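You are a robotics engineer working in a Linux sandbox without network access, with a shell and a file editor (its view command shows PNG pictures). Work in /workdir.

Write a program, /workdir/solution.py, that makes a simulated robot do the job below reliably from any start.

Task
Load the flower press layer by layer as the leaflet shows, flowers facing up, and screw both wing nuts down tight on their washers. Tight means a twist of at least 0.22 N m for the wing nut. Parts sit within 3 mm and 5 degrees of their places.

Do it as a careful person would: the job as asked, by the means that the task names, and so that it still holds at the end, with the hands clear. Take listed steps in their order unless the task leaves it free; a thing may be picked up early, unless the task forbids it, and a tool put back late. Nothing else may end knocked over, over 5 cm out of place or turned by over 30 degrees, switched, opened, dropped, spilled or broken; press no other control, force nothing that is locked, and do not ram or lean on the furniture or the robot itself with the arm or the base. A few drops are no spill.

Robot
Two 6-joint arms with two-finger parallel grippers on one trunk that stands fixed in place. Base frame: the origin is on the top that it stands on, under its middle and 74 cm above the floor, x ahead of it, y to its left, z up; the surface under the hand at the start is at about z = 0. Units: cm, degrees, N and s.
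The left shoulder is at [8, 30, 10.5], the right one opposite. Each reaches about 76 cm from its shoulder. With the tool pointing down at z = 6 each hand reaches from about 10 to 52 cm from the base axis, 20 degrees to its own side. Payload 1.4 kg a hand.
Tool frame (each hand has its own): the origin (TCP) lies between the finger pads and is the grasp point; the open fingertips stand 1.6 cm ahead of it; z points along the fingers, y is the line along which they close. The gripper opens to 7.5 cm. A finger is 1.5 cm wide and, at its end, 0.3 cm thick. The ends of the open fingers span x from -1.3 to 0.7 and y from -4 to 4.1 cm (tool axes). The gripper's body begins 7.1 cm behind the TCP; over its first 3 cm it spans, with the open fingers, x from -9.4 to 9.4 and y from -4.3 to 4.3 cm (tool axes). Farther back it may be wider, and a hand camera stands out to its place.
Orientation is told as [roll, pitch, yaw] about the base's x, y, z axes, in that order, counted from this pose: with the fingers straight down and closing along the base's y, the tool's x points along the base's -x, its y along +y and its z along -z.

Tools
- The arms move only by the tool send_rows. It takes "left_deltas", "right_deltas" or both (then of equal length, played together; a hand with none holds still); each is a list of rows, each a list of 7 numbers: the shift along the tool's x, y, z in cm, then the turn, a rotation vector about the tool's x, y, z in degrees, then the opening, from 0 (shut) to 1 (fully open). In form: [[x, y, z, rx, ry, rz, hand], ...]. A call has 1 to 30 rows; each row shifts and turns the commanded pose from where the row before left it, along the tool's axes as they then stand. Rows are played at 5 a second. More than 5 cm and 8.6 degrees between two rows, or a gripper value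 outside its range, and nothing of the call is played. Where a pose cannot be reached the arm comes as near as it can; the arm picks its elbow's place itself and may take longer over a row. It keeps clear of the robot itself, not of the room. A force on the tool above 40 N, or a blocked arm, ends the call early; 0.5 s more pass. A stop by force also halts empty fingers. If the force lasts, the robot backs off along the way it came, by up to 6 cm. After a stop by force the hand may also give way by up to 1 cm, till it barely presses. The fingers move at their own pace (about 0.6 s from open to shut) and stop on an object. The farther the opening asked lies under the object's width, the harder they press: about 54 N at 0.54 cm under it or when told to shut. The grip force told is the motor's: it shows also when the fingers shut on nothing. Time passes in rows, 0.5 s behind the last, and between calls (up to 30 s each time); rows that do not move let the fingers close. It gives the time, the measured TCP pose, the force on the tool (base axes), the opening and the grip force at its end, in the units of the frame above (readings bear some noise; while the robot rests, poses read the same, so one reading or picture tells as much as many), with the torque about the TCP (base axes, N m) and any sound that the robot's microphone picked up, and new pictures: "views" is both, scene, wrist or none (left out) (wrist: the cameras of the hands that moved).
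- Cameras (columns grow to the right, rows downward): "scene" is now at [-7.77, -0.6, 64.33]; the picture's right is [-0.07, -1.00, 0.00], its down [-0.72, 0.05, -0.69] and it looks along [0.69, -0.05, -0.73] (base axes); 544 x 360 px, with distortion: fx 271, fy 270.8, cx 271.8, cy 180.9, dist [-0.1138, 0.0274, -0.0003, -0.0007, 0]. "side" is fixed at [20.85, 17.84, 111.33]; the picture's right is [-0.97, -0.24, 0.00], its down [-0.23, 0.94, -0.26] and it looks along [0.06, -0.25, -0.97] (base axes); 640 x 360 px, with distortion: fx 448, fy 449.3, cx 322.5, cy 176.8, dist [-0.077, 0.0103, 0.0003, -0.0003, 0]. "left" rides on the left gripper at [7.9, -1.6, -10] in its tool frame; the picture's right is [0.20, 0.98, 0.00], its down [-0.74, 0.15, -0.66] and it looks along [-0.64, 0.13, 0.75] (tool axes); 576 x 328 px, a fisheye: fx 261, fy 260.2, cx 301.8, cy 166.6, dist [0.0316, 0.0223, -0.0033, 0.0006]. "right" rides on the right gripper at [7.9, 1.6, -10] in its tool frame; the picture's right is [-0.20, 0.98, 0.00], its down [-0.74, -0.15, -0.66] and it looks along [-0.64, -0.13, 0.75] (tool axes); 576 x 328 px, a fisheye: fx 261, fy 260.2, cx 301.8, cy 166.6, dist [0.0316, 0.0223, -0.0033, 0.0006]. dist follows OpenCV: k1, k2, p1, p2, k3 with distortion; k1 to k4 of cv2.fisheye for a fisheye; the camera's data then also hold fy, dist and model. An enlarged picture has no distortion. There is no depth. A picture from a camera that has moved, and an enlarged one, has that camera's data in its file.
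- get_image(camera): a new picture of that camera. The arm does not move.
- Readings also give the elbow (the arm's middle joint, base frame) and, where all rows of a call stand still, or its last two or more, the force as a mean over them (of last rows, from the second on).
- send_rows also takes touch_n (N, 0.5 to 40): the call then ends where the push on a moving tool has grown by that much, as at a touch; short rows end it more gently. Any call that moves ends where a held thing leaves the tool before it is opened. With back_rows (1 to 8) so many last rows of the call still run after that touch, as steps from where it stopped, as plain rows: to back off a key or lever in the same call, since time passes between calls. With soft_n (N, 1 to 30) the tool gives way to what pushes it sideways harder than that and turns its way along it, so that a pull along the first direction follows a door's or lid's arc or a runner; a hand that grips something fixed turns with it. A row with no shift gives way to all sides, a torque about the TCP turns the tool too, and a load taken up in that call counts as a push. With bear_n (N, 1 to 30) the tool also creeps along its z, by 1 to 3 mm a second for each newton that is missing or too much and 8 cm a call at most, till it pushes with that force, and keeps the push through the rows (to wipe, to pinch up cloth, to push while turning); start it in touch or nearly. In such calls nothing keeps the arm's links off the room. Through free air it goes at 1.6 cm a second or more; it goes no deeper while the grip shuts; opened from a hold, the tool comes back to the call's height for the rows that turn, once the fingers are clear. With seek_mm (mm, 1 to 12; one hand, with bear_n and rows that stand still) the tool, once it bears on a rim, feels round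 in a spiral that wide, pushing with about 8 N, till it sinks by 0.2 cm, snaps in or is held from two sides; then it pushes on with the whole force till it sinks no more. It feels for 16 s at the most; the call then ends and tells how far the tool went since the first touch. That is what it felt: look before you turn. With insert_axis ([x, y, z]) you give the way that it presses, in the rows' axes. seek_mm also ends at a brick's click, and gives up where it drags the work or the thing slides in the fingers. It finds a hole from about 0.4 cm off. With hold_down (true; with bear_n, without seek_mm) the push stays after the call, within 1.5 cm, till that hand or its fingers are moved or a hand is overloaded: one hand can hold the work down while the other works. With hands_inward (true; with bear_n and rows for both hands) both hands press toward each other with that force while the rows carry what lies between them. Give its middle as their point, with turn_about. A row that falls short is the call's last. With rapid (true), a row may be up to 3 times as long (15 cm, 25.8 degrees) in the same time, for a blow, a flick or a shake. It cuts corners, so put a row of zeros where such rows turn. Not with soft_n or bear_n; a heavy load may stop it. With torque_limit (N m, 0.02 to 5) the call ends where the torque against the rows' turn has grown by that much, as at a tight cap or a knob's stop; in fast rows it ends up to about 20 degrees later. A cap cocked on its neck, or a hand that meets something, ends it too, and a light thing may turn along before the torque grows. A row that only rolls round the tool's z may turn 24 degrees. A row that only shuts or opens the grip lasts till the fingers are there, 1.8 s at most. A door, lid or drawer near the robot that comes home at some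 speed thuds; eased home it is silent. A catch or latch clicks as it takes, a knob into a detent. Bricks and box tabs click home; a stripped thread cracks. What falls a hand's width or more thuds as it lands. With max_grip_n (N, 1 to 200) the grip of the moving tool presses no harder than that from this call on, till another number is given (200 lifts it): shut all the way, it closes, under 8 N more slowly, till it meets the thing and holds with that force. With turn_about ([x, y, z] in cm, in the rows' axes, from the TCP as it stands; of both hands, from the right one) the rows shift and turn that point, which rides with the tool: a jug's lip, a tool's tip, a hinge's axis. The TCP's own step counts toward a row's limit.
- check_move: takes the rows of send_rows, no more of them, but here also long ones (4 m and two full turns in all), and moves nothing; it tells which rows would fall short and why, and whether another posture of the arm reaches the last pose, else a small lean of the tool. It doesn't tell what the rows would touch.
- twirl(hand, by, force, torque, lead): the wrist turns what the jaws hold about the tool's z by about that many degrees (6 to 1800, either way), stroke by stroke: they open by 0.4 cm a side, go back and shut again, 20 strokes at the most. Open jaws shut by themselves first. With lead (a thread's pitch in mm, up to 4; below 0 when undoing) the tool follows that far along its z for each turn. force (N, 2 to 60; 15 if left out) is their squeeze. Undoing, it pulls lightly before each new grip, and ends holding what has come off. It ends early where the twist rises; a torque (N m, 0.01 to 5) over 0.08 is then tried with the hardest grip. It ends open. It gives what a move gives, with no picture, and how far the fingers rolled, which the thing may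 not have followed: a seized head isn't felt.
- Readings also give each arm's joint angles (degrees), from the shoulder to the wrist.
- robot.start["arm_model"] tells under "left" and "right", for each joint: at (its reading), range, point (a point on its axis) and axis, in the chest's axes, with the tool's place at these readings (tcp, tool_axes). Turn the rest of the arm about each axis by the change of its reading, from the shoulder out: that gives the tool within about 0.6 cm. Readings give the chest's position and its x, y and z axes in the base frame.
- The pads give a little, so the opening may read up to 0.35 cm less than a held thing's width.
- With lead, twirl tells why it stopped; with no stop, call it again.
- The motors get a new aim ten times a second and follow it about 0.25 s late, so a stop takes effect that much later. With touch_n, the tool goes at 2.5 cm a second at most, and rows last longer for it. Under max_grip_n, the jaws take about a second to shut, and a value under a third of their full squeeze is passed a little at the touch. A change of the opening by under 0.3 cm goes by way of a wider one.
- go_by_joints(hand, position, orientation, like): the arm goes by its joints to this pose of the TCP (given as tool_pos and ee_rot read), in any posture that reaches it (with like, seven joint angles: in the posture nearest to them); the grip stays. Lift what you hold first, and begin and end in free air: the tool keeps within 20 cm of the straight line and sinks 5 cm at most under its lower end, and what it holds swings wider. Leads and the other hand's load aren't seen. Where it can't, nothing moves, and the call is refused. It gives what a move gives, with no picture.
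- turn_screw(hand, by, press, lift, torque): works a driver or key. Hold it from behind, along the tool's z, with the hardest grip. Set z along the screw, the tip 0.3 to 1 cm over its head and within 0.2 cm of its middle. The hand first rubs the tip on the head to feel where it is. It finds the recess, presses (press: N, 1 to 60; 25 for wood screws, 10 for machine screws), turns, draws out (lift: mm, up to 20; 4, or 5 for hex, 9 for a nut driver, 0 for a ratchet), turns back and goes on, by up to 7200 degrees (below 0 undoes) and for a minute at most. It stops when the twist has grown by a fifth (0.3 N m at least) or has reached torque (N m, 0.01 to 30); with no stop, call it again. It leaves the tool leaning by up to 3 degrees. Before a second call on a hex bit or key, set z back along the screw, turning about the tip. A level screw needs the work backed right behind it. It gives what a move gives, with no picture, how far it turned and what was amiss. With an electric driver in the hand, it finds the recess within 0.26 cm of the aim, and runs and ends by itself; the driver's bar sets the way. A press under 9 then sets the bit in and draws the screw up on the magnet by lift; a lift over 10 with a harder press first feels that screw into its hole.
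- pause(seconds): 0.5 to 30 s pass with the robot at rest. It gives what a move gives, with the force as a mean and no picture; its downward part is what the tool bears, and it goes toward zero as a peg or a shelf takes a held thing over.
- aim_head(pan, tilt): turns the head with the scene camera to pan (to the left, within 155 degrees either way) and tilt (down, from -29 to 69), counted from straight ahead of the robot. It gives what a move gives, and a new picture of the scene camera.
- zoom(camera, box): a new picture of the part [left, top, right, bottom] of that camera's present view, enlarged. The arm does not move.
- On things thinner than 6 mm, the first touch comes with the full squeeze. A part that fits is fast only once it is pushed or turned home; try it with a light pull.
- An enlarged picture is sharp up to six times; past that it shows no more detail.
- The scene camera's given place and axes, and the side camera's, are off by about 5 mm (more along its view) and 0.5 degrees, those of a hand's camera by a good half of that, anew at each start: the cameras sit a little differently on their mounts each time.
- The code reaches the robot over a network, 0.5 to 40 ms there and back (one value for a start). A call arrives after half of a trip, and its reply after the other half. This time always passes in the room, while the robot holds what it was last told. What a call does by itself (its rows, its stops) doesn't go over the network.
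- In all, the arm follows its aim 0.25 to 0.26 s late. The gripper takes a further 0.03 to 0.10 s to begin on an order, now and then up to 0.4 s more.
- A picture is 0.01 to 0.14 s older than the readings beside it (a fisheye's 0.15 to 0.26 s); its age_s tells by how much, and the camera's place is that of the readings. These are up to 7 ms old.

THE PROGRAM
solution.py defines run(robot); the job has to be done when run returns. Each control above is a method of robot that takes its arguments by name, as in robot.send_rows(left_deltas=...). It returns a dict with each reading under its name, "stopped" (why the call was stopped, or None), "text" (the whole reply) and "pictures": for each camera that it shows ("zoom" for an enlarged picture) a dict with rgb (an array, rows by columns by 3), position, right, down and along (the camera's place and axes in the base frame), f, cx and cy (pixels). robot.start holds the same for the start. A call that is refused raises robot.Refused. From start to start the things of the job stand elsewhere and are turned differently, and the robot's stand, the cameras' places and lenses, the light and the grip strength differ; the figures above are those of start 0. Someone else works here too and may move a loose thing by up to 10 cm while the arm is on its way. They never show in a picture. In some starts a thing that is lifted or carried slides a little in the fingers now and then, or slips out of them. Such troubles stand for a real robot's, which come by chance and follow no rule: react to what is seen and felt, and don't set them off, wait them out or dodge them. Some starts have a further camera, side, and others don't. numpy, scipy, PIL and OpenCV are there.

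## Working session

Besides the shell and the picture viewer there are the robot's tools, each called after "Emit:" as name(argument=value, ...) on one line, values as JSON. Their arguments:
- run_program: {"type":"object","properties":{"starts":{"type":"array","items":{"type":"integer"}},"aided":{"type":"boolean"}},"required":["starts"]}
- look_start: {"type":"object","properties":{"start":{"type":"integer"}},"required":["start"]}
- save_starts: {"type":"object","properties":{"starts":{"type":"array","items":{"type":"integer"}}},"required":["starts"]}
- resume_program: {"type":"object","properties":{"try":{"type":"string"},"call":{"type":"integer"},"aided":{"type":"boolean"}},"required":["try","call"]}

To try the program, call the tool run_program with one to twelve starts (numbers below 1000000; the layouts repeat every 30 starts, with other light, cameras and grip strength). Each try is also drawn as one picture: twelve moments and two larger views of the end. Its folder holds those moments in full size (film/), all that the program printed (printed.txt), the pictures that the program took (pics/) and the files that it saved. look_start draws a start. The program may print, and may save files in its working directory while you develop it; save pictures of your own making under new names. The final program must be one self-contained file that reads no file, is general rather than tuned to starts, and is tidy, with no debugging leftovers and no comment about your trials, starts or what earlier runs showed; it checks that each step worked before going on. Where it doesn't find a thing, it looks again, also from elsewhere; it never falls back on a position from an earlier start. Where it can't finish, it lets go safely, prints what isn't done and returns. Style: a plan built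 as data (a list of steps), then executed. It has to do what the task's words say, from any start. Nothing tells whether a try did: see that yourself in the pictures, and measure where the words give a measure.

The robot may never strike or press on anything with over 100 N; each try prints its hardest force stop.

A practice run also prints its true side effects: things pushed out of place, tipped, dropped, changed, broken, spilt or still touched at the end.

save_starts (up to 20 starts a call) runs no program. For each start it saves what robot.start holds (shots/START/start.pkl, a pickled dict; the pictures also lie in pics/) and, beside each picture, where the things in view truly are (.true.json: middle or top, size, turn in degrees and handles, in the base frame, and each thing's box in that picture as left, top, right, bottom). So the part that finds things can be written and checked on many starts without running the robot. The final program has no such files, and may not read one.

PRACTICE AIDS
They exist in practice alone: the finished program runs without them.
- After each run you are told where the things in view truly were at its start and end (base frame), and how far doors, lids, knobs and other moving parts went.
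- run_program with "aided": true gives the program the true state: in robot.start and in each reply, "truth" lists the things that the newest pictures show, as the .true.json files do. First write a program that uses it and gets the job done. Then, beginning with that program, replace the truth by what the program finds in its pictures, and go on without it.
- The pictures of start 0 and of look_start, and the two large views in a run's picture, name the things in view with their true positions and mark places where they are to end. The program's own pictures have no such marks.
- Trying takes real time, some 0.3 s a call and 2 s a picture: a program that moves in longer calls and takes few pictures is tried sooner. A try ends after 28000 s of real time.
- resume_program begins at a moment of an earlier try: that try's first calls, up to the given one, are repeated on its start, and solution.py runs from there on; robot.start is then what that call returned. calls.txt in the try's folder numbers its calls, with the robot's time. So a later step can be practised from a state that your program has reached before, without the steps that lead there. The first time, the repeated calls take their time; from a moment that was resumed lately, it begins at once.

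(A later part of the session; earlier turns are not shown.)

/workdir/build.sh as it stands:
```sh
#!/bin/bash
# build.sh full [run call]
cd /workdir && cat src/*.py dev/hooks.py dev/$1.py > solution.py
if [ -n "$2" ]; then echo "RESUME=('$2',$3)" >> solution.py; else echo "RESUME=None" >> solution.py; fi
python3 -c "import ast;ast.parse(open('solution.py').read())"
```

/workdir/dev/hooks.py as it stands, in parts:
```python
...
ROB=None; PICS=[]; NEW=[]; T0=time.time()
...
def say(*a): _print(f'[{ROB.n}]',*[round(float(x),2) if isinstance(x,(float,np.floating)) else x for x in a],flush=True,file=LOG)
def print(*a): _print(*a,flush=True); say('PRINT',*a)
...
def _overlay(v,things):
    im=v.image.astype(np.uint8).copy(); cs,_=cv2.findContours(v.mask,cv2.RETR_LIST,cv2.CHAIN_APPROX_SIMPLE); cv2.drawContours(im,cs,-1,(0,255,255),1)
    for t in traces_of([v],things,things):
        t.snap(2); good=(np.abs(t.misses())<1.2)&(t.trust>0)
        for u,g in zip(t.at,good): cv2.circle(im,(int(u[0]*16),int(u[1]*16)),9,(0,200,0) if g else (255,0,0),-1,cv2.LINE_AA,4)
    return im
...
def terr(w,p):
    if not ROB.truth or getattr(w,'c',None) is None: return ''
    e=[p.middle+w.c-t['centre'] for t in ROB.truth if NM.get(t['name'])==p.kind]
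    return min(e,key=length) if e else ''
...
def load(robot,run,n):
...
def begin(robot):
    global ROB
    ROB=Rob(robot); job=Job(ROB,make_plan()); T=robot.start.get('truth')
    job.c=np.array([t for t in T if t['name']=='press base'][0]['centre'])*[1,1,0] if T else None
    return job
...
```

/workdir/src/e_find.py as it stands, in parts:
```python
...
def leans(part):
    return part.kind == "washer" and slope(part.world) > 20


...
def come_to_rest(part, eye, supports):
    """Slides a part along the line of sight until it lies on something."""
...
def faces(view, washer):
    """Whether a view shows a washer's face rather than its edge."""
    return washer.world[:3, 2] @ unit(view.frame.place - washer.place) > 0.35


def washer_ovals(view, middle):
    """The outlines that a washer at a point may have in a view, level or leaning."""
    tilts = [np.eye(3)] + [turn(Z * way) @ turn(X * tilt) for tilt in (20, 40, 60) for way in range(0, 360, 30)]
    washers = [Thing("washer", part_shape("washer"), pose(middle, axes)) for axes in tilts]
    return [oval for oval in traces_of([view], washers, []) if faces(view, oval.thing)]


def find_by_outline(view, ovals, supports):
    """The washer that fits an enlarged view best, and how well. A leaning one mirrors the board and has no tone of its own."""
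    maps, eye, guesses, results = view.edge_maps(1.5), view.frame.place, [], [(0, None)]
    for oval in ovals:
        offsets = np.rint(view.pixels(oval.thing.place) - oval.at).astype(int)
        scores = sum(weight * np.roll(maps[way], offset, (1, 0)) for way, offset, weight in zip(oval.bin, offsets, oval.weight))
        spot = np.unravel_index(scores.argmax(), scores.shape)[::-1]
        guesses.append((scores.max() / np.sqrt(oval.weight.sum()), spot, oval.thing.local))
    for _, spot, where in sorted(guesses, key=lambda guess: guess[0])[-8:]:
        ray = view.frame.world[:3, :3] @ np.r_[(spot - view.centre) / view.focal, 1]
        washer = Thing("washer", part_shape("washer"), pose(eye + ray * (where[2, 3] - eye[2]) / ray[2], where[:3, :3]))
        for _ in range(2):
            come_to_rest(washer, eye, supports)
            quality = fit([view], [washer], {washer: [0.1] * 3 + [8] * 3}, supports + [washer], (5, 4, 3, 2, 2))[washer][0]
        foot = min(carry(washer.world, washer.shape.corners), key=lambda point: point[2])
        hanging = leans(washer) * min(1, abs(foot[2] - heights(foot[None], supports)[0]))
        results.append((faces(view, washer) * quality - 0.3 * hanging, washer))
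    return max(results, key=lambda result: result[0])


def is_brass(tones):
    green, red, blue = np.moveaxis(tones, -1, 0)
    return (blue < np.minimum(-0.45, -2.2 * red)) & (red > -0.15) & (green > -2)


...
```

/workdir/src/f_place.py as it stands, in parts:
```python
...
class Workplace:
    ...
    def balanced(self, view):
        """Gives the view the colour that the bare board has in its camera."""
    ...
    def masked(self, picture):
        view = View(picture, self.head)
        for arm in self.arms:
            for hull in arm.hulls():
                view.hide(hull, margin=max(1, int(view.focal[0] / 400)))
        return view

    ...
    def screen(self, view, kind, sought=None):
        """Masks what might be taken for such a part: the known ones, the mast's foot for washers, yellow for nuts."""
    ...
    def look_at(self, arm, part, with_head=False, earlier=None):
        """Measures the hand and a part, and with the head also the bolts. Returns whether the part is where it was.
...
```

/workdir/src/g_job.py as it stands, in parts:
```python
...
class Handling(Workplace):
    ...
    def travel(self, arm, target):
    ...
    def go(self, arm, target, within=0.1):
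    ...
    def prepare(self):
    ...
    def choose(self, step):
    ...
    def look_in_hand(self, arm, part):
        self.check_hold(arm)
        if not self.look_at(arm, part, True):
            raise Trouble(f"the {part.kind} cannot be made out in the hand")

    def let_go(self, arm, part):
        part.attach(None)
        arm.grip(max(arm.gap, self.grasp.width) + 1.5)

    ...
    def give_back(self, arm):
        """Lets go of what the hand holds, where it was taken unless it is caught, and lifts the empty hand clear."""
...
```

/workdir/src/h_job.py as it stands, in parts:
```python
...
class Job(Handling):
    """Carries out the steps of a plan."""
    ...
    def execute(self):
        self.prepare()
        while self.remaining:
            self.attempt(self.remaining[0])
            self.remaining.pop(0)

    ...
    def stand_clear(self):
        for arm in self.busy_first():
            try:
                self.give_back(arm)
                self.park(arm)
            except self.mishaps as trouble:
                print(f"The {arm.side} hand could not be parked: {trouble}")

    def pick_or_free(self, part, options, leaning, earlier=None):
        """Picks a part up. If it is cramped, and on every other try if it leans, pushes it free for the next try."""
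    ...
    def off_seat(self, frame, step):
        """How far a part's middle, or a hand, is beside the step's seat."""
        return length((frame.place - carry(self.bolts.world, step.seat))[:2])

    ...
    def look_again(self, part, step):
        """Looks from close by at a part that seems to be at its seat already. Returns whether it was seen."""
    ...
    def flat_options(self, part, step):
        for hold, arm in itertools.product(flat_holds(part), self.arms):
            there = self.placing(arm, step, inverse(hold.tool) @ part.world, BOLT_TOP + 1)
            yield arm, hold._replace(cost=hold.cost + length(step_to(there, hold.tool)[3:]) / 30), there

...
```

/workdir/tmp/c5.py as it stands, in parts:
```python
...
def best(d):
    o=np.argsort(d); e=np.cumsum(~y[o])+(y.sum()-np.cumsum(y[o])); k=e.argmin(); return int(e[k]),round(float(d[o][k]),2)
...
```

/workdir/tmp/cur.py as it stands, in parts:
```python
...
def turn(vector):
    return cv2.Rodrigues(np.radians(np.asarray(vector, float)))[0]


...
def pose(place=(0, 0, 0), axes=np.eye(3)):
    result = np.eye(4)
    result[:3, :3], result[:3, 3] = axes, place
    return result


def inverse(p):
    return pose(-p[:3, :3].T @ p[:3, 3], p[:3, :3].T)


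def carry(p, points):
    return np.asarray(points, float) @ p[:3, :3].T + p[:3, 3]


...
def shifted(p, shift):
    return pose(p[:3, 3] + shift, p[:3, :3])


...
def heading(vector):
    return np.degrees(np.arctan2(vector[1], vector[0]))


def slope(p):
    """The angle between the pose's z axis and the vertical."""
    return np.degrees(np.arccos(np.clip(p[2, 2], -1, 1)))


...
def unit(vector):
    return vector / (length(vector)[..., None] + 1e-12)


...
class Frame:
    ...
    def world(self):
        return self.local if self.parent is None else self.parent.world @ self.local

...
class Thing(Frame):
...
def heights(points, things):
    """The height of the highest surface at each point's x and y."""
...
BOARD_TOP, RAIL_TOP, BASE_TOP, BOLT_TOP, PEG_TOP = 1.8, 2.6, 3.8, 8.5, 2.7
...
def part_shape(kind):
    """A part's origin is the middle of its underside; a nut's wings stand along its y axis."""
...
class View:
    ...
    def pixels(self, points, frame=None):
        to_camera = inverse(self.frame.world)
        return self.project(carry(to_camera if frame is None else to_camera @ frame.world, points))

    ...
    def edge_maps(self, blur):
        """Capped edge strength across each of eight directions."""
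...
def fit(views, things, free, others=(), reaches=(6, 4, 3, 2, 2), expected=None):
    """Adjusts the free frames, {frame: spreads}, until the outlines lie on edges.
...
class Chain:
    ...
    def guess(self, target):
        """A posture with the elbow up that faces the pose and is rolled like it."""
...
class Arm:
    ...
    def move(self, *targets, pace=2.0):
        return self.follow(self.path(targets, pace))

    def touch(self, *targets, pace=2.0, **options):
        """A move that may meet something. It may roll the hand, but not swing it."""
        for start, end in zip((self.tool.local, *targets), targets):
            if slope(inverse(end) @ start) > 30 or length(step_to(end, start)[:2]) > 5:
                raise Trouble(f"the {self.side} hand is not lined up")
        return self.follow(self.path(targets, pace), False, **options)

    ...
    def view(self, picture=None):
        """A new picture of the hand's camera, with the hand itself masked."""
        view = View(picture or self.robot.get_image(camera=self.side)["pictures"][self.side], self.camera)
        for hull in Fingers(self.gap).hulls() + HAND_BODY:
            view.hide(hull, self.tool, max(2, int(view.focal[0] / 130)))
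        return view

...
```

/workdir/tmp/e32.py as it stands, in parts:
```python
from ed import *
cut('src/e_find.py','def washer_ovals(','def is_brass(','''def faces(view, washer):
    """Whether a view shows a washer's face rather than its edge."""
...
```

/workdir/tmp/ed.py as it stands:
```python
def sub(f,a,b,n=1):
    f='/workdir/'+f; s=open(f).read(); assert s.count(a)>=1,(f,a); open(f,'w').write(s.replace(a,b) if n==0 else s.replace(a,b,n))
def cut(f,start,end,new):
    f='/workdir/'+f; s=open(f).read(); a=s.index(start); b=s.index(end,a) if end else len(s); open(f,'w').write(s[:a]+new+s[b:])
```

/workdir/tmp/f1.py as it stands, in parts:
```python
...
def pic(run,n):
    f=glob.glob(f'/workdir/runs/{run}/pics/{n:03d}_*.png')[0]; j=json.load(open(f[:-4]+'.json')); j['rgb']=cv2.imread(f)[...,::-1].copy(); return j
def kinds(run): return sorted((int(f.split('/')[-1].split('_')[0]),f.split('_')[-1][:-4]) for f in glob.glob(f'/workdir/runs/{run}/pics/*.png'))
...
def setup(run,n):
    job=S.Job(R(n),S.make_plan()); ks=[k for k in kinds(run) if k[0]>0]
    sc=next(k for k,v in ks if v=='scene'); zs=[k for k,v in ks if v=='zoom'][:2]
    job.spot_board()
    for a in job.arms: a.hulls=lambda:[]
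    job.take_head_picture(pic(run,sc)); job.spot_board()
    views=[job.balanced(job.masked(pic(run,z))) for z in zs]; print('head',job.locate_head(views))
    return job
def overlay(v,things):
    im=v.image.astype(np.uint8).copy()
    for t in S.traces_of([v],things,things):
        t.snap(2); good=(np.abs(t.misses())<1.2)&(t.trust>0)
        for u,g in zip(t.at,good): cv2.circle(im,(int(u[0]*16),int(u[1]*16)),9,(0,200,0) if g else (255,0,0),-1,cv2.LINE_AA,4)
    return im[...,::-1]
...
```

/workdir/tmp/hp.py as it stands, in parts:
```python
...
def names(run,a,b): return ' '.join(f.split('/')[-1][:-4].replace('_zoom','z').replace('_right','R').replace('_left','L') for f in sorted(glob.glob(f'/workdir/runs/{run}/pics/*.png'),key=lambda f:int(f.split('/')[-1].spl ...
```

```bash
cd /workdir; cat > dev/lean.py <<'EOF'
_fo=find_by_outline
def find_by_outline(v,o,s):
    q,w=_fo(v,o,s); say('outline',q,*([w.middle,slope(w.world),w.world[:3,2]] if w else []))
    if w and q>0.55: cv2.imwrite(f'f{ROB.n:04d}.jpg',_overlay(v,[w])[...,::-1])
    return q,w
RNG=[None]
def tease(self,step):
    part=self.choose(step); say('chosen',part.middle,slope(part.world),'err',terr(self,part))
    if self.look_again(part,step) and self.off_seat(part,step)<0.3 and not leans(part): print('on bolt')
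    arm=self.pick_or_free(part,lambda:self.flat_options(part,step),leans(part))
    self.travel(arm,shifted(arm.tool.local,3*Z)); self.look_in_hand(arm,part); print('PICKED',ROB.n,'try',self.tried)
    if len(self.remaining)==1: return self.give_back(arm)
    a,r=RNG[0].uniform(0,360),RNG[0].uniform(0.6,1.0)
    at=np.array([0,step.seat[1],BOLT_TOP+0.5]) if self.stack else np.array([-11,3*np.sign(step.seat[1]),PEG_TOP+0.7])
    at=at+r*turn(Z*a)[:,0]
    tool=pose(at,turn(Z*(45*arm.sign-heading(part.local[1,:3])+90)))@inverse(part.local)
    self.go(arm,shifted(tool,Z),0.2); self.look_at(arm,part,True); arm.touch(tool,pace=.5); self.let_go(arm,part); arm.move(shifted(arm.tool.local,4*Z)); self.loose=[]
Job.tease=tease
def run(robot):
    if RESUME: job,_=load(robot,*RESUME)
    else: job=begin(robot); job.prepare()
    Job.prepare=lambda s:None
    RNG[0]=np.random.default_rng(int(abs(job.base.local[0,3])*1000))
    step=[s for s in job.remaining if s.kind=='washer'][0]; keep=job.choose(step)
    for p in list(job.loose):
        if p is not keep: job.loose.remove(p); job.wanted.remove(p.kind); job.fixtures.append(p)
    job.remaining=[step._replace(action='tease')]*4
    try:
        job.execute(); print('DONE',ROB.n,round(time.time()-T0))
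    except (Trouble, robot.Refused) as trouble:
        print(f"Stopped: {trouble}. Not done:", len(job.remaining))
    except Exception: print(traceback.format_exc())
    finally:
        job.stand_clear()
EOF
./build.sh lean
```

```text
(no output)
```

Emit:
run_program(starts=[2,7,19], aided=true)

```text
start 2: the program ran to its end; ended at 301 s after 172 calls; force stops 0; side effects: none; picture: runs/045_start2/film.png
truly, at the start (base frame, cm): press card middle [30.7, 17.5, 2.8], turned -90.0 degrees; yellow flower sheet middle [38.9, -33.5, 2.8], turned -90.0 degrees; white blotter middle [38.9, 17.5, 2.8], turned -90.0 degrees; press card middle [22.5, -33.5, 2.8], turned -90.0 degrees; blue flower sheet middle [22.5, 17.5, 2.8], turned -90.0 degrees; white blotter middle [47.1, 17.5, 2.8], turned -90.0 degrees; press plate middle [30.7, -33.5, 3.2], turned -90.0 degrees; press washer middle [26.5, -5.0, 2.9], turned -90.0 degrees; press washer middle [26.5, -11.0, 2.9], turned -90.0 degrees; wing nut middle [19.0, -1.4, 2.9], turned 16.0 degrees; wing nut middle [28.6, -17.1, 2.9], turned -171.0 degrees; press base middle [37.5, -8.0, 5.1], turned -90.0 degrees; flower press leaflet middle [63.0, 22.0, 13.3], turned -90.0 degrees; yellow painting shirt middle [62.1, -23.9, 3.8], its own corners (two of the hem, then the upper outer ends) [[64.4, -20.9, 0.5], [63.4, -26.7, 0.5], [65.3, -33.4, 0.5], [57.8, -18.9, 0.5]], the middle of its top edge [61.7, -27.4, 6.4], 18% lying open; drawing board middle [34.5, -8.0, 1.5], turned -90.0 degrees; washing basket middle [62.7, -25.0, 3.0], turned -90.0 degrees
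truly, at the end (base frame, cm): press card middle [30.7, 17.5, 2.8], turned -90.0 degrees; yellow flower sheet middle [38.9, -33.5, 2.8], turned -90.0 degrees; white blotter middle [38.9, 17.5, 2.8], turned -90.0 degrees; press card middle [22.5, -33.5, 2.8], turned -90.0 degrees; blue flower sheet middle [22.5, 17.5, 2.8], turned -90.0 degrees; white blotter middle [47.1, 17.5, 2.8], turned -90.0 degrees; press plate middle [30.7, -33.5, 3.2], turned -90.0 degrees; press washer middle [24.8, -7.9, 2.0], turned 23.0 degrees; press washer middle [26.5, -11.0, 2.9], turned -90.0 degrees; wing nut middle [19.0, -1.4, 2.9], turned 16.0 degrees; wing nut middle [28.6, -17.1, 2.9], turned -171.0 degrees; flower press leaflet middle [63.0, 22.0, 13.3], turned -90.0 degrees; washing basket middle [62.7, -54.0, 3.0], turned -90.0 degrees; blue painting shirt middle [63.3, -55.1, 3.8], its own corners (two of the hem, then the upper outer ends) [[61.0, -58.1, 0.5], [62.0, -52.3, 0.5], [60.1, -45.6, 0.5], [67.6, -60.1, 0.5]], the middle of its top edge [63.7, -51.6, 6.4], 17% lying open; yellow painting shirt middle [62.1, -23.9, 3.8], its own corners (two of the hem, then the upper outer ends) [[64.4, -20.9, 0.5], [63.4, -26.7, 0.5], [65.3, -33.4, 0.5], [57.8, -18.9, 0.5]], the middle of its top edge [61.7, -27.4, 6.4], 18% lying open; washing basket middle [62.7, -25.0, 3.0], turned -90.0 degrees
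PICKED 28 try 0
tease washer: the washer leans on something.
PICKED 72 try 1
tease washer: the washer leans on something.
PICKED 120 try 1
tease washer: the washer leans on something.
PICKED 165 try 1
DONE 169 302

start 7: the program ran to its end; ended at 916 s after 357 calls; force stops 0; side effects: none; picture: runs/045_start7/film.png
truly, at the start (base frame, cm): press card middle [30.7, 22.5, 2.8], turned -90.0 degrees; yellow flower sheet middle [38.9, -28.5, 2.8], turned -90.0 degrees; white blotter middle [38.9, 22.5, 2.8], turned -90.0 degrees; press card middle [22.5, -28.5, 2.8], turned -90.0 degrees; blue flower sheet middle [22.5, 22.5, 2.8], turned -90.0 degrees; white blotter middle [47.1, 22.5, 2.8], turned -90.0 degrees; press plate middle [30.7, -28.5, 3.2], turned -90.0 degrees; press washer middle [26.5, 0.0, 2.9], turned -90.0 degrees; press washer middle [26.5, -6.0, 2.9], turned -90.0 degrees; wing nut middle [23.9, 5.4, 2.9], turned 73.0 degrees; wing nut middle [13.3, -16.6, 0.6], turned 113.0 degrees; flower press leaflet middle [63.0, 27.0, 13.3], turned -90.0 degrees; yellow painting shirt middle [62.1, -18.9, 3.8], its own corners (two of the hem, then the upper outer ends) [[64.4, -15.9, 0.5], [63.4, -21.7, 0.5], [65.3, -28.4, 0.5], [57.8, -13.9, 0.5]], the middle of its top edge [61.7, -22.4, 6.4], 18% lying open; washing basket middle [62.7, -20.0, 3.0], turned -90.0 degrees; press base middle [37.5, -3.0, 5.1], turned -90.0 degrees; drawing board middle [34.5, -3.0, 1.5], turned -90.0 degrees
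truly, at the end (base frame, cm): press card middle [30.7, 22.5, 2.8], turned -90.0 degrees; yellow flower sheet middle [38.9, -28.5, 2.8], turned -90.0 degrees; white blotter middle [38.9, 22.5, 2.8], turned -90.0 degrees; press card middle [22.5, -28.5, 2.8], turned -90.0 degrees; blue flower sheet middle [22.5, 22.5, 2.8], turned -90.0 degrees; white blotter middle [47.1, 22.5, 2.8], turned -90.0 degrees; press plate middle [30.7, -28.5, 3.2], turned -90.0 degrees; press washer middle [27.5, -0.4, 2.5], turned -94.0 degrees; press washer middle [26.6, -6.0, 2.9], turned -17.0 degrees; wing nut middle [23.9, 5.4, 2.9], turned 73.0 degrees; wing nut middle [13.3, -16.6, 0.6], turned 113.0 degrees; flower press leaflet middle [63.0, 27.0, 13.3], turned -90.0 degrees; washing basket middle [62.7, -49.0, 3.0], turned -90.0 degrees; blue painting shirt middle [63.3, -50.1, 3.8], its own corners (two of the hem, then the upper outer ends) [[61.0, -53.1, 0.5], [62.0, -47.3, 0.5], [60.1, -40.6, 0.5], [67.6, -55.1, 0.5]], the middle of its top edge [63.7, -46.6, 6.4], 17% lying open; yellow painting shirt middle [62.1, -18.9, 3.8], its own corners (two of the hem, then the upper outer ends) [[64.4, -15.9, 0.5], [63.4, -21.7, 0.5], [65.3, -28.4, 0.5], [57.8, -13.9, 0.5]], the middle of its top edge [61.7, -22.4, 6.4], 18% lying open; washing basket middle [62.7, -20.0, 3.0], turned -90.0 degrees
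PICKED 28 try 0
tease washer: no washer was found.
tease washer: no washer was found.
tease washer: the washer can neither be taken nor pushed free.
tease washer: no washer was found.
tease washer: the washer cannot be taken where it lies.
tease washer: no washer was found.
tease washer: the washer is not where it was.
tease washer: no washer was found.
tease washer: no washer was found.
Stopped: gave up after 9 tries. Not done: 3

start 19: the program ran to its end; ended at 400 s after 222 calls; force stops 0; side effects: none; picture: runs/045_start19/film.png
truly, at the start (base frame, cm): press card middle [30.7, 12.5, 2.8], turned -90.0 degrees; yellow flower sheet middle [38.9, -38.5, 2.8], turned -90.0 degrees; white blotter middle [38.9, 12.5, 2.8], turned -90.0 degrees; press card middle [22.5, -38.5, 2.8], turned -90.0 degrees; blue flower sheet middle [22.5, 12.5, 2.8], turned -90.0 degrees; white blotter middle [47.1, 12.5, 2.8], turned -90.0 degrees; press plate middle [30.7, -38.5, 3.2], turned -90.0 degrees; press washer middle [26.5, -10.0, 2.9], turned -90.0 degrees; press washer middle [26.5, -16.0, 2.9], turned -90.0 degrees; wing nut middle [21.3, -2.6, 2.9], turned 73.0 degrees; wing nut middle [17.3, -17.6, 1.2], turned -115.0 degrees; press base middle [37.5, -13.0, 5.1], turned -90.0 degrees; drawing board middle [34.5, -13.0, 1.5], turned -90.0 degrees; yellow painting shirt middle [62.1, -28.9, 3.8], its own corners (two of the hem, then the upper outer ends) [[64.4, -25.9, 0.5], [63.4, -31.7, 0.5], [65.3, -38.4, 0.5], [57.8, -23.9, 0.5]], the middle of its top edge [61.7, -32.4, 6.4], 18% lying open; washing basket middle [62.7, -30.0, 3.0], turned -90.0 degrees; flower press leaflet middle [63.0, 17.0, 13.3], turned -90.0 degrees
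truly, at the end (base frame, cm): press card middle [30.7, 12.5, 2.8], turned -90.0 degrees; yellow flower sheet middle [38.9, -38.5, 2.8], turned -90.0 degrees; white blotter middle [38.9, 12.5, 2.8], turned -90.0 degrees; press card middle [22.5, -38.5, 2.8], turned -90.0 degrees; blue flower sheet middle [22.5, 12.5, 2.8], turned -90.0 degrees; white blotter middle [47.1, 12.5, 2.8], turned -90.0 degrees; press plate middle [30.7, -38.5, 3.2], turned -90.0 degrees; press washer middle [26.3, -8.0, 2.0], turned -97.0 degrees; press washer middle [26.5, -16.0, 2.9], turned -90.0 degrees; wing nut middle [21.3, -2.6, 2.9], turned 73.0 degrees; wing nut middle [17.3, -17.6, 1.2], turned -115.0 degrees; flower press leaflet middle [63.0, 17.0, 13.3], turned -90.0 degrees; washing basket middle [62.7, -59.0, 3.0], turned -90.0 degrees; blue painting shirt middle [63.3, -60.1, 3.8], its own corners (two of the hem, then the upper outer ends) [[61.0, -63.1, 0.5], [62.0, -57.3, 0.5], [60.1, -50.6, 0.5], [67.6, -65.1, 0.5]], the middle of its top edge [63.7, -56.6, 6.4], 17% lying open; yellow painting shirt middle [62.1, -28.9, 3.8], its own corners (two of the hem, then the upper outer ends) [[64.4, -25.9, 0.5], [63.4, -31.7, 0.5], [65.3, -38.4, 0.5], [57.8, -23.9, 0.5]], the middle of its top edge [61.7, -32.4, 6.4], 18% lying open; washing basket middle [62.7, -30.0, 3.0], turned -90.0 degrees
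PICKED 29 try 0
tease washer: the washer leans on something.
tease washer: the washer cannot be taken where it lies.
PICKED 105 try 2
tease washer: the washer leans on something.
PICKED 150 try 1
tease washer: the washer leans on something.
tease washer: the washer cannot be taken where it lies.
PICKED 215 try 2
DONE 219 386
```

```bash
cd /workdir; grep -h "outline\|chosen\|push\|PRINT" runs/045_start2/log.txt runs/045_start19/log.txt | cut -c1-170; echo; grep -h "outline\|chosen\|push\|PRINT" runs/045_start7/log.txt | head -24 | cut -c1-150; cd tmp; python3 -c "
from hp import *
print(names('045_start7',30,80))"
```

```text
[10] chosen [-10.97   2.98   2.85] 0.0 err [ 0.03 -0.02 -0.05]
[28] PRINT PICKED 28 try 0
[40] outline 0.98 [-11.77   2.13   2.51] 35.52 [-0.42 -0.4   0.81]
[40] chosen [-11.77   2.13   2.51] 35.52 err [-0.07 -0.07 -0.09]
[51] PRINT tease washer: the washer leans on something.
[57] outline 0.93 [-14.69   3.19   1.98] 1.38 [-0.02  0.    1.  ]
[57] chosen [-14.69   3.19   1.98] 1.38 err [-0.09 -0.01 -0.02]
[72] PRINT PICKED 72 try 1
[84] outline 0.97 [-10.97   2.13   2.62] 44.72 [-0.01 -0.7   0.71]
[84] chosen [-10.97   2.13   2.62] 44.72 err [-0.07 -0.07  0.02]
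[95] PRINT tease washer: the washer leans on something.
[101] outline 0.95 [-11.27   3.84   2.58] 39.65 [-0.15  0.62  0.77]
[101] chosen [-11.27   3.84   2.58] 39.65 err [-0.07 -0.06 -0.02]
[120] PRINT PICKED 120 try 1
[133] outline 0.95 [-10.96   1.89   2.53] 36.5 [ 0.03 -0.59  0.8 ]
[133] chosen [-10.96   1.89   2.53] 36.5 err [-0.06 -0.01 -0.07]
[144] PRINT tease washer: the washer leans on something.
[150] outline 0.95 [-13.06   0.32   1.97] 1.18 [-0.02  0.    1.  ]
[150] chosen [-13.06   0.32   1.97] 1.18 err [-0.06 -0.08 -0.03]
[165] PRINT PICKED 165 try 1
[169] PRINT DONE 169 302
[10] chosen [-10.94   2.98   2.85] 0.0 err [ 0.06 -0.02 -0.05]
[29] PRINT PICKED 29 try 0
[40] outline 0.85 [-10.61   3.8    2.58] 40.68 [0.24 0.61 0.76]
[40] chosen [-10.61   3.8    2.58] 40.68 err [-0.11 -0.   -0.02]
[51] PRINT tease washer: the washer leans on something.
[57] outline 0.9 [-10.79   4.32   2.46] 27.19 [0.15 0.43 0.89]
[57] chosen [-10.79   4.32   2.46] 27.19 err [-0.09  0.02  0.06]
[84] PRINT tease washer: the washer cannot be taken where it lies.
[90] outline 0.93 [-13.61   6.27   1.97] 1.17 [-0.02  0.01  1.  ]
[90] chosen [-13.61   6.27   1.97] 1.17 err [-0.11 -0.03 -0.03]
[105] PRINT PICKED 105 try 2
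[117] outline 0.84 [-11.66   2.18   2.58] 39.7 [-0.47 -0.43  0.77]
[117] chosen [-11.66   2.18   2.58] 39.7 err [-0.06 -0.02 -0.02]
[128] PRINT tease washer: the washer leans on something.
[134] outline 0.93 [-14.07   2.27   1.97] 1.27 [-0.02  0.    1.  ]
[134] chosen [-14.07   2.27   1.97] 1.27 err [-0.07 -0.03 -0.03]
[150] PRINT PICKED 150 try 1
[162] outline 0.88 [-11.09   3.97   2.58] 39.15 [-0.    0.63  0.78]
[162] chosen [-11.09   3.97   2.58] 39.15 err [-0.09 -0.03 -0.02]
[173] PRINT tease washer: the washer leans on something.
[179] outline 0.89 [-10.37   4.06   2.48] 28.23 [0.21 0.43 0.88]
[179] chosen [-10.37   4.06   2.48] 28.23 err [-0.07 -0.04  0.08]
[190] PRINT tease washer: the washer cannot be taken where it lies.
[196] outline 0.93 [-11.21   4.97   1.97] 0.91 [-0.01  0.01  1.  ]
[196] chosen [-11.21   4.97   1.97] 0.91 err [-0.11 -0.03 -0.03]
[215] PRINT PICKED 215 try 2
[219] PRINT DONE 219 386

[10] chosen [-10.97   2.99   2.85] 0.0 err [ 0.03 -0.01 -0.05]
[28] PRINT PICKED 28 try 0
[40] outline 0.72 [-12.4   -2.81   3.53] 25.37 [ 0.42 -0.07  0.9 ]
[41] outline 0.33 [-3.79  6.31  3.16] 29.62 [0.49 0.08 0.87]
[42] outline 0.38 [-3.56 -6.44  3.16] 18.6 [-0.04 -0.32  0.95]
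[43] outline 0.45 [-14.5    8.67   3.53] 35.45 [ 0.38 -0.44  0.81]
[44] outline 0.25 [ -7.37 -17.98   4.58] 43.52 [-0.6   0.34  0.73]
[70] PRINT tease washer: no washer was found.
[76] outline 0.42 [-10.64   2.6    2.84] 8.83 [-0.13 -0.08  0.99]
[77] outline 0.36 [-3.67  6.32  3.03] 19.95 [0.33 0.08 0.94]
[78] outline 0.37 [-3.45 -6.4   3.03] 14.3 [-0.02  0.25  0.97]
[79] outline 0.37 [-14.19   8.08   2.98] 10.02 [0.07 0.16 0.98]
[80] outline 0.25 [ -7.36 -17.98   4.59] 44.69 [-0.62  0.34  0.71]
[104] PRINT tease washer: no washer was found.
[110] outline 0.46 [-10.47   2.61   2.6 ] 16.17 [ 0.06 -0.27  0.96]
[111] outline 0.34 [-3.63  6.32  3.02] 18.93 [0.3  0.12 0.95]
[112] outline 0.38 [-4.02 -6.35  3.27] 25.8 [0.4  0.18 0.9 ]
[113] outline 0.44 [-14.51   8.67   3.54] 35.98 [ 0.38 -0.45  0.81]
[114] outline 0.24 [ -7.37 -17.98   4.59] 44.05 [-0.6   0.35  0.72]
[120] chosen [-33.96  23.9    0.15] 0.0 err [-23.96  21.3   -2.35]
[178] PRINT tease washer: the washer can neither be taken nor pushed free.
[183] outline 0.45 [-10.6   2.6   2.8] 7.1 [ 0.06 -0.11  0.99]
[184] outline 0.36 [-3.98  6.28  3.19] 21.19 [ 0.36 -0.    0.93]
[185] outline 0.37 [-3.74 -6.36  3.2 ] 24.23 [ 0.4  -0.1   0.91]
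032L 033z 034z 038L 039z 040z 047z 048z 049z 050z 051z 052z 054z 055z 059L 063R 066R 070L 074R 078L
```

```bash
cd /workdir/tmp; cat > f7.py <<'EOF'
from f1 import *
run='045_start7'
a=pic(run,49)['rgb'][...,::-1]; b=pic(run,47)['rgb'][...,::-1]
ims=[cv2.resize(a[90:270,140:412],(544,360),interpolation=cv2.INTER_CUBIC)]+[cv2.resize(pic(run,n)['rgb'][...,::-1],(544,360)) for n in (59,63,70,74,78)]
cv2.imwrite('s.png',np.vstack([np.hstack(ims[:3]),np.hstack(ims[3:])]))
EOF
python3 f7.py; grep -h "chosen\|push\|PRINT\|found" ../runs/045_start7/log.txt | cut -c1-170 | grep -v "found [^a-z]*$" | tail -32 | head -32 | grep "wash"
```

```text
[262] PRINT tease washer: no washer was found.
[281] found o[   0.82 1059.15] p0.68 wash[ 5.1  19.96  2.61]5
[286] PRINT tease washer: the washer is not where it was.
[320] PRINT tease washer: no washer was found.
[354] PRINT tease washer: no washer was found.
```

View /workdir/tmp/s.png

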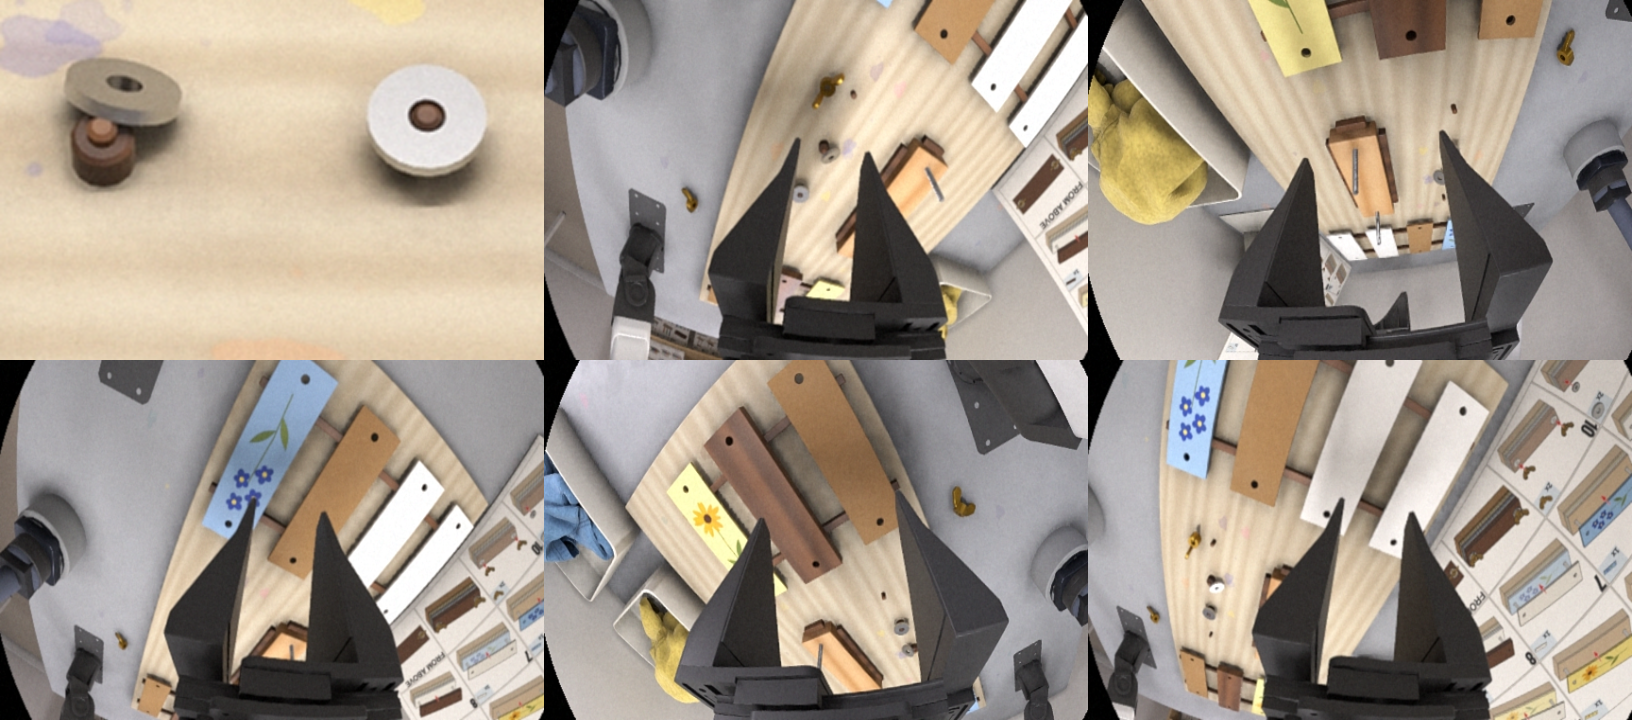

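```bash
cd /workdir/tmp; cat > e33.py <<'EOF'
from ed import *
sub('src/e_find.py','washer.place) > 0.35','washer.place) > 0.2')
sub('src/e_find.py','''for tilt in (20, 40, 60) for way''','''for tilt in (18, 33, 46, 60) for way''')
sub('src/e_find.py','''            quality = fit([view], [washer], {washer: [0.1] * 3 + [8] * 3}, supports + [washer], (5, 4, 3, 2, 2))[washer][0]
''','''            quality, amount = fit([view], [washer], {washer: [0.1] * 3 + [8] * 3}, supports + [washer], (5, 4, 3, 2))[washer]
''')
sub('src/e_find.py','''faces(view, washer) * quality - 0.3 * hanging''','''faces(view, washer) * quality * min(1, amount / 45) - 0.3 * hanging''')
EOF
python3 e33.py; cat > f8.py <<'EOF'
from f1 import *
ft=S.fit
last=[]
def ft2(v,t,*a,**k):
    r=ft(v,t,*a,**k); last.append((t[0],r[t[0]])); return r
S.fit=ft2
def test(run,n,ns,mids,other):
    job=setup(run,n); job.fixtures.append(S.Thing('washer',S.part_shape('washer'),S.pose([-11,other,2.7])))
    for z,m in zip(ns,mids):
        v=job.balanced(job.masked(pic(run,z))); ov=S.washer_ovals(v,np.array(m)); job.screen(v,'washer'); last.clear()
        q,w=S.find_by_outline(v,ov,job.things); print(z,round(q,2),*([w.middle,round(S.slope(w.world)),w.world[:3,2],[np.round(r,2) for t,r in last if t is w][-1]] if w else []))
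M=[(-12, 0, 2.5), (-1, 7, 5), (-1, -7, 5), (-13, 14, 2.5), (-13, -14, 2.5)]
test('045_start7',7,(49,50,51,52,54),M,-3)
import re
for n in (2,19):
    run=f'045_start{n}'; ks=kinds(run)
    zs=[k for i,(k,v) in enumerate(ks) if i>4 and v=='zoom' and ks[i-1][1]=='zoom' and ks[i-2][1]=='zoom' and pic(run,k)['f']>1400 and pic(run,ks[i-1][0])['f']<900]
    test(run,n,zs,[M[0]]*len(zs),-3)
EOF
python3 f8.py
```

```text
head 0.9862227959290569
49 0.47 [-10.49   2.6    2.59] 20 [ 0.   -0.34  0.94] [ 0.47 78.09]
50 0.51 [ 6.8  17.92  2.4 ] 27 [0.46 0.01 0.89] [ 0.51 55.71]
51 0.39 [-3.44 -6.47  2.99] 18 [-0.03 -0.31  0.95] [ 0.39 71.83]
52 0.42 [-13.98   8.18   2.32] 25 [0.42 0.06 0.91] [ 0.44 80.36]
54 0.39 [-17.91 -17.87   2.7 ] 54 [0.8  0.04 0.59] [ 0.41 69.08]
head 0.991934525858411
10 0.67 [-12.06  -2.7    3.29] 14 [ 0.17 -0.16  0.97] [ 0.68 44.63]
50 0.94 [-11.78   2.13   2.53] 36 [-0.42 -0.41  0.81] [ 0.95 79.25]
72 0.93 [-14.69   3.19   1.98] 1 [-0.02  0.    1.  ] [ 0.93 80.64]
104 0.96 [-10.97   2.14   2.62] 45 [-0.01 -0.7   0.71] [ 0.98 77.17]
124 0.96 [-11.27   3.84   2.58] 40 [-0.15  0.62  0.77] [ 0.96 80.09]
161 0.95 [-10.96   1.9    2.53] 37 [ 0.03 -0.59  0.8 ] [ 0.97 78.97]
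180 0.93 [-13.06   0.32   1.97] 1 [-0.02 -0.    1.  ] [ 0.93 80.29]
head 0.9167427925897635
10 0.7 [-11.01   2.96   2.81] 7 [-0.12  0.03  0.99] [ 0.93 33.98]
50 0.85 [-10.61   3.8    2.58] 41 [0.24 0.61 0.76] [ 0.86 77.37]
73 0.9 [-10.77   4.32   2.43] 27 [0.14 0.44 0.89] [ 0.9  79.71]
113 0.93 [-13.61   6.27   1.97] 1 [-0.02  0.    1.  ] [ 0.93 80.45]
143 0.82 [-11.67   2.18   2.59] 40 [-0.47 -0.43  0.77] [ 0.83 80.05]
163 0.93 [-14.07   2.27   1.97] 1 [-0.02  0.    1.  ] [ 0.93 79.3 ]
193 0.88 [-11.08   3.97   2.57] 39 [-0.    0.63  0.77] [ 0.89 78.77]
212 0.89 [-10.37   4.06   2.48] 28 [0.21 0.42 0.88] [ 0.9  79.51]
231 0.93 [-11.21   4.97   1.97] 1 [-0.01  0.01  1.  ] [ 0.93 79.99]
```

```bash
cd /workdir/tmp; cat > f9.py <<'EOF'
from f1 import *
run='045_start7'; job=setup(run,7); job.fixtures.append(S.Thing('washer',S.part_shape('washer'),S.pose([-11,-3,2.7])))
v=job.balanced(job.masked(pic(run,49))); ov=S.washer_ovals(v,np.array([-12,0,2.5])); job.screen(v,'washer')
maps=v.edge_maps(1.5); G=[]
for oval in ov:
    offsets = np.rint(v.pixels(oval.thing.place) - oval.at).astype(int)
    scores = sum(w * np.roll(maps[b], o, (1, 0)) for b,o,w in zip(oval.bin, offsets, oval.weight))
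    spot = np.unravel_index(scores.argmax(), scores.shape)[::-1]
    G.append((round(scores.max()/oval.weight.sum(),3),round(oval.weight.sum()),tuple(map(int,spot)),oval.thing.local[:3,2].round(2)))
for g in sorted(G,key=lambda g:-g[0])[:10]: print(g)
ims=[]
for n in ([.6,-.2,.77],[.55,-.3,.8],[.7,-.2,.7]):
    n=S.unit(np.array(n)); ax=S.turn(S.unit(np.cross(S.Z,n))*np.degrees(np.arccos(n[2])))
    w=S.Thing('washer',S.part_shape('washer'),S.pose(np.array([-10.05,2.6,2.5])-0.15*n,ax))
    r=S.fit([v],[w],{w:[.1]*3+[8]*3},job.things+[w],(5,4,3,2)); print(r[w],w.middle,w.world[:3,2],w.world[:3,2]@S.unit(v.frame.place-w.place))
    ims.append(cv2.resize(overlay(v,[w])[100:200,150:260],None,fx=4,fy=4,interpolation=cv2.INTER_CUBIC))
cv2.imwrite('s.png',np.hstack(ims))
EOF
python3 f9.py
```

```text
head 0.9862227959290569
(np.float64(0.543), 80, (204, 164), array([0.27, 0.47, 0.84]))
(np.float64(0.542), 80, (201, 148), array([0., 0., 1.]))
(np.float64(0.523), 80, (198, 147), array([ 0.  , -0.31,  0.95]))
(np.float64(0.516), 70, (204, 170), array([0.62, 0.36, 0.69]))
(np.float64(0.51), 80, (200, 145), array([-0.31,  0.  ,  0.95]))
(np.float64(0.507), 77, (203, 169), array([0.47, 0.27, 0.84]))
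(np.float64(0.506), 80, (201, 145), array([-0.27,  0.15,  0.95]))
(np.float64(0.505), 80, (186, 155), array([-0.43, -0.75,  0.5 ]))
(np.float64(0.503), 80, (199, 145), array([-0.27, -0.15,  0.95]))
(np.float64(0.5), 81, (204, 150), array([0.15, 0.27, 0.95]))
(np.float64(0.8748290991918053), np.float64(73.36179153577949)) [-10.02   2.55   2.53] [ 0.55 -0.23  0.8 ] 0.41606360748384064
(np.float64(0.899924383922628), np.float64(73.36448065277501)) [-10.01   2.55   2.53] [ 0.55 -0.23  0.8 ] 0.4153607756801165
(np.float64(0.871943211903793), np.float64(73.35496257245386)) [-10.03   2.55   2.55] [ 0.55 -0.23  0.8 ] 0.4156418384436943
```

View /workdir/tmp/s.png

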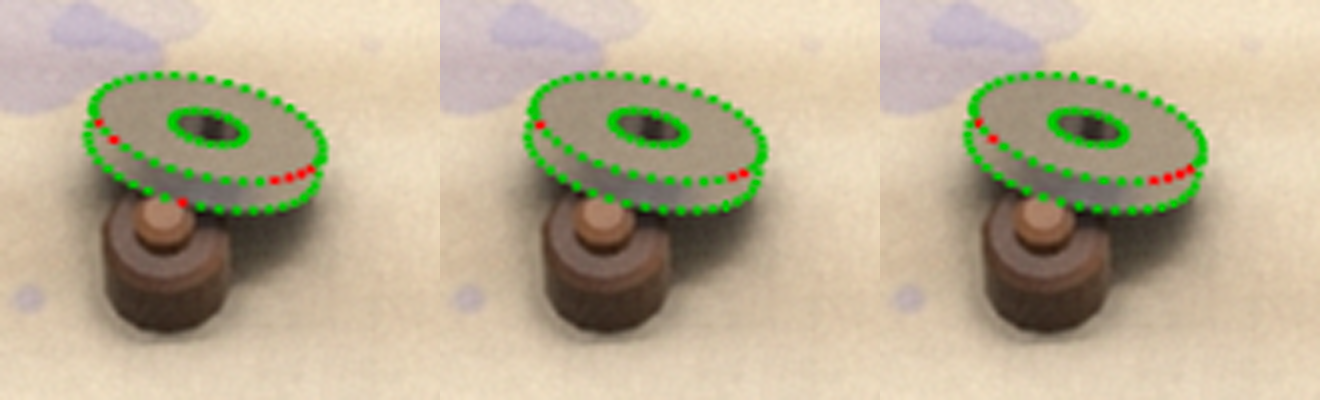

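```bash
cd /workdir/tmp; cat > e34.py <<'EOF'
from ed import *
sub('src/e_find.py','''    maps, eye, guesses, results = view.edge_maps(1.5), view.frame.place, [], [(0, None)]
''','''    maps = view.edge_maps(1.5) - np.roll(view.edge_maps(1.5), 4, 0)
    eye, guesses, results = view.frame.place, [], [(0, None)]
''')
sub('src/e_find.py','''guesses.append((scores.max() / np.sqrt(oval.weight.sum()), spot''','''guesses.append((scores.max() / oval.weight.sum(), spot''')
sub('src/e_find.py','''key=lambda guess: guess[0])[-8:]''','''key=lambda guess: guess[0])[-16:]''')
sub('src/e_find.py','amount / 45','amount / 60')
EOF
python3 e34.py; sed -i 's/^maps=v.edge_maps(1.5);/maps=v.edge_maps(1.5)-np.roll(v.edge_maps(1.5),4,0);/' f9.py; python3 f9.py | head -12; time python3 f8.py
```

```text
head 0.9862227959290569
(np.float64(0.465), 80, (205, 165), array([0.27, 0.47, 0.84]))
(np.float64(0.461), 80, (201, 148), array([0., 0., 1.]))
(np.float64(0.461), 77, (203, 169), array([0.47, 0.27, 0.84]))
(np.float64(0.453), 80, (198, 147), array([ 0.  , -0.31,  0.95]))
(np.float64(0.45), 81, (350, 173), array([ 0.27, -0.15,  0.95]))
(np.float64(0.44), 81, (351, 174), array([ 0.31, -0.  ,  0.95]))
(np.float64(0.44), 76, (352, 180), array([ 0.54, -0.  ,  0.84]))
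(np.float64(0.438), 70, (203, 171), array([0.62, 0.36, 0.69]))
(np.float64(0.433), 80, (200, 141), array([-0.87,  0.  ,  0.5 ]))
(np.float64(0.429), 80, (353, 165), array([-0.31,  0.  ,  0.95]))
(np.float64(0.8748290991918053), np.float64(73.36179153577949)) [-10.02   2.55   2.53] [ 0.55 -0.23  0.8 ] 0.41606360748384064
head 0.9862227959290569
49 0.57 [-12.55  -2.78   3.66] 31 [ 0.52 -0.08  0.85] [ 0.74 47.37]
50 0.47 [ 6.79 17.92  2.41] 27 [0.46 0.01 0.89] [ 0.51 55.71]
51 0.38 [ -1.45 -17.87   2.51] 36 [ 0.59 -0.04  0.81] [ 0.59 40.4 ]
52 0.41 [-13.62   8.47   2.62] 47 [-0.02 -0.73  0.69] [ 0.44 81.09]
54 0.38 [ -9.37 -17.93   2.47] 33 [0.52 0.15 0.84] [ 0.39 74.67]
head 0.991934525858411
10 0.5 [-12.06  -2.7    3.29] 14 [ 0.17 -0.16  0.97] [ 0.68 44.63]
50 0.95 [-11.78   2.13   2.53] 36 [-0.42 -0.4   0.81] [ 0.96 80.25]
72 0.93 [-14.71   3.19   2.03] 1 [-0.02  0.01  1.  ] [ 0.93 80.65]
104 0.97 [-10.98   2.14   2.63] 45 [-0.01 -0.7   0.71] [ 0.98 77.19]
124 0.96 [-11.27   3.84   2.58] 40 [-0.15  0.62  0.77] [ 0.96 80.09]
161 0.95 [-10.96   1.9    2.53] 37 [ 0.03 -0.59  0.8 ] [ 0.97 78.97]
180 0.93 [-13.06   0.32   1.97] 1 [-0.02 -0.    1.  ] [ 0.93 80.29]
head 0.9167427925897635
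10 0.52 [-11.01   2.96   2.81] 7 [-0.12  0.03  0.99] [ 0.93 33.98]
50 0.85 [-10.61   3.8    2.58] 41 [0.24 0.61 0.76] [ 0.86 77.37]
73 0.9 [-10.77   4.32   2.43] 27 [0.14 0.44 0.89] [ 0.9  79.71]
113 0.93 [-13.63   6.27   2.02] 1 [-0.02  0.01  1.  ] [ 0.93 80.46]
143 0.85 [-11.68   2.19   2.6 ] 40 [-0.47 -0.43  0.77] [ 0.85 80.06]
163 0.93 [-14.07   2.27   1.97] 1 [-0.02  0.    1.  ] [ 0.93 80.3 ]
193 0.91 [-11.08   3.97   2.56] 39 [-0.    0.63  0.77] [ 0.92 78.76]
212 0.89 [-10.37   4.06   2.48] 28 [0.21 0.42 0.88] [ 0.9  79.51]
231 0.95 [-11.4    5.     2.31] 2 [-0.01  0.03  1.  ] [ 0.95 80.1 ]
real	0m47.476s
user	0m50.581s
sys	0m0.320s
```

```bash
cd /workdir/tmp; cat > e35.py <<'EOF'
from ed import *
cut('src/e_find.py','def find_by_outline(','def is_brass(','''def oval_guesses(view, oval):
    """Washers tilted like an oval's at the three spots of an enlarged view where it fits best."""
    maps, eye, where = view.edge_maps(1.5), view.frame.place, oval.thing.local
    offsets = np.rint(view.pixels(oval.thing.place) - oval.at).astype(int)
    scores = sum(weight * np.roll(maps[way], offset, (1, 0)) for way, offset, weight in zip(oval.bin, offsets, oval.weight))
    for _ in range(3):
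        spot = cv2.minMaxLoc(scores)[3]
        cv2.circle(scores, spot, 15, 0, -1)
        ray = view.frame.world[:3, :3] @ np.r_[(spot - view.centre) / view.focal, 1]
        yield Thing("washer", oval.thing.shape, pose(eye + ray * (where[2, 3] - eye[2]) / ray[2], where[:3, :3]))


def find_by_outline(view, ovals, supports):
    """The washer that fits a view best, and how well. A leaning one mirrors the board and has no tone of its own."""
    def fitted(washer, others):
        quality, amount = fit([view], [washer], {washer: [0.1] * 3 + [8] * 3}, others + [washer], (5, 3, 2))[washer]
        return faces(view, washer) * quality * min(1, amount / 60)

    guesses, results = [washer for oval in ovals for washer in oval_guesses(view, oval)], [(0, None)]
    for washer in sorted(guesses, key=lambda guess: fitted(guess, []))[-8:]:
        for _ in range(2):
            come_to_rest(washer, view.frame.place, supports)
            quality = fitted(washer, supports)
        foot = min(carry(washer.world, washer.shape.corners), key=lambda point: point[2])
        hanging = leans(washer) * min(1, abs(foot[2] - heights(foot[None], supports)[0]))
        results.append((quality - 0.3 * hanging, washer))
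    return max(results, key=lambda result: result[0])


''')
EOF
python3 e35.py; time python3 f8.py
```

```text
head 0.9862227959290569
49 0.83 [-10.02   2.55   2.53] 37 [ 0.55 -0.23  0.8 ] [ 0.84 73.38]
50 0.52 [ 6.79 17.72  2.41] 28 [0.46 0.08 0.88] [ 0.54 61.02]
51 0.49 [ -1.01 -16.88   2.65] 46 [ 0.26 -0.68  0.69] [ 0.5  65.19]
52 0.49 [-13.58   8.8    2.49] 35 [0.49 0.28 0.82] [ 0.51 75.8 ]
54 0.41 [ -9.45 -21.87   2.62] 45 [0.61 0.36 0.7 ] [ 0.44 72.82]
head 0.991934525858411
10 0.7 [ -1.42 -17.28   2.57] 41 [0.65 0.   0.76] [ 0.72 63.35]
50 0.96 [-11.77   2.13   2.53] 36 [-0.42 -0.41  0.81] [ 0.97 79.24]
72 0.92 [-14.68   3.19   1.97] 1 [-0.02  0.    1.  ] [ 0.92 80.63]
104 0.96 [-10.97   2.14   2.62] 45 [-0.01 -0.7   0.71] [ 0.98 77.18]
124 0.95 [-11.27   3.84   2.58] 40 [-0.15  0.62  0.77] [ 0.96 80.09]
161 0.95 [-10.96   1.89   2.53] 36 [ 0.03 -0.59  0.8 ] [ 0.97 78.97]
180 0.93 [-13.05   0.32   1.97] 1 [-0.02  0.    1.  ] [ 0.93 80.28]
head 0.9167427925897635
10 0.52 [-11.08   2.98   2.85] 2 [-0.02 -0.03  1.  ] [ 0.92 33.9 ]
50 0.85 [-10.61   3.8    2.59] 41 [0.24 0.61 0.76] [ 0.86 77.37]
73 0.9 [-10.79   4.32   2.46] 27 [0.15 0.43 0.89] [ 0.91 79.72]
113 0.92 [-13.61   6.27   1.97] 1 [-0.02  0.    1.  ] [ 0.92 80.45]
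143 0.86 [-11.66   2.18   2.58] 40 [-0.47 -0.43  0.77] [ 0.87 79.05]
163 0.93 [-14.06   2.27   1.97] 1 [-0.02  0.    1.  ] [ 0.93 80.3 ]
193 0.91 [-11.08   3.97   2.56] 39 [-0.    0.63  0.77] [ 0.92 78.76]
212 0.92 [-10.37   4.06   2.47] 28 [0.21 0.42 0.88] [ 0.92 79.51]
231 0.93 [-11.2    4.97   1.97] 1 [-0.01  0.01  1.  ] [ 0.93 79.99]
real	0m55.879s
user	0m59.416s
sys	0m0.340s
```

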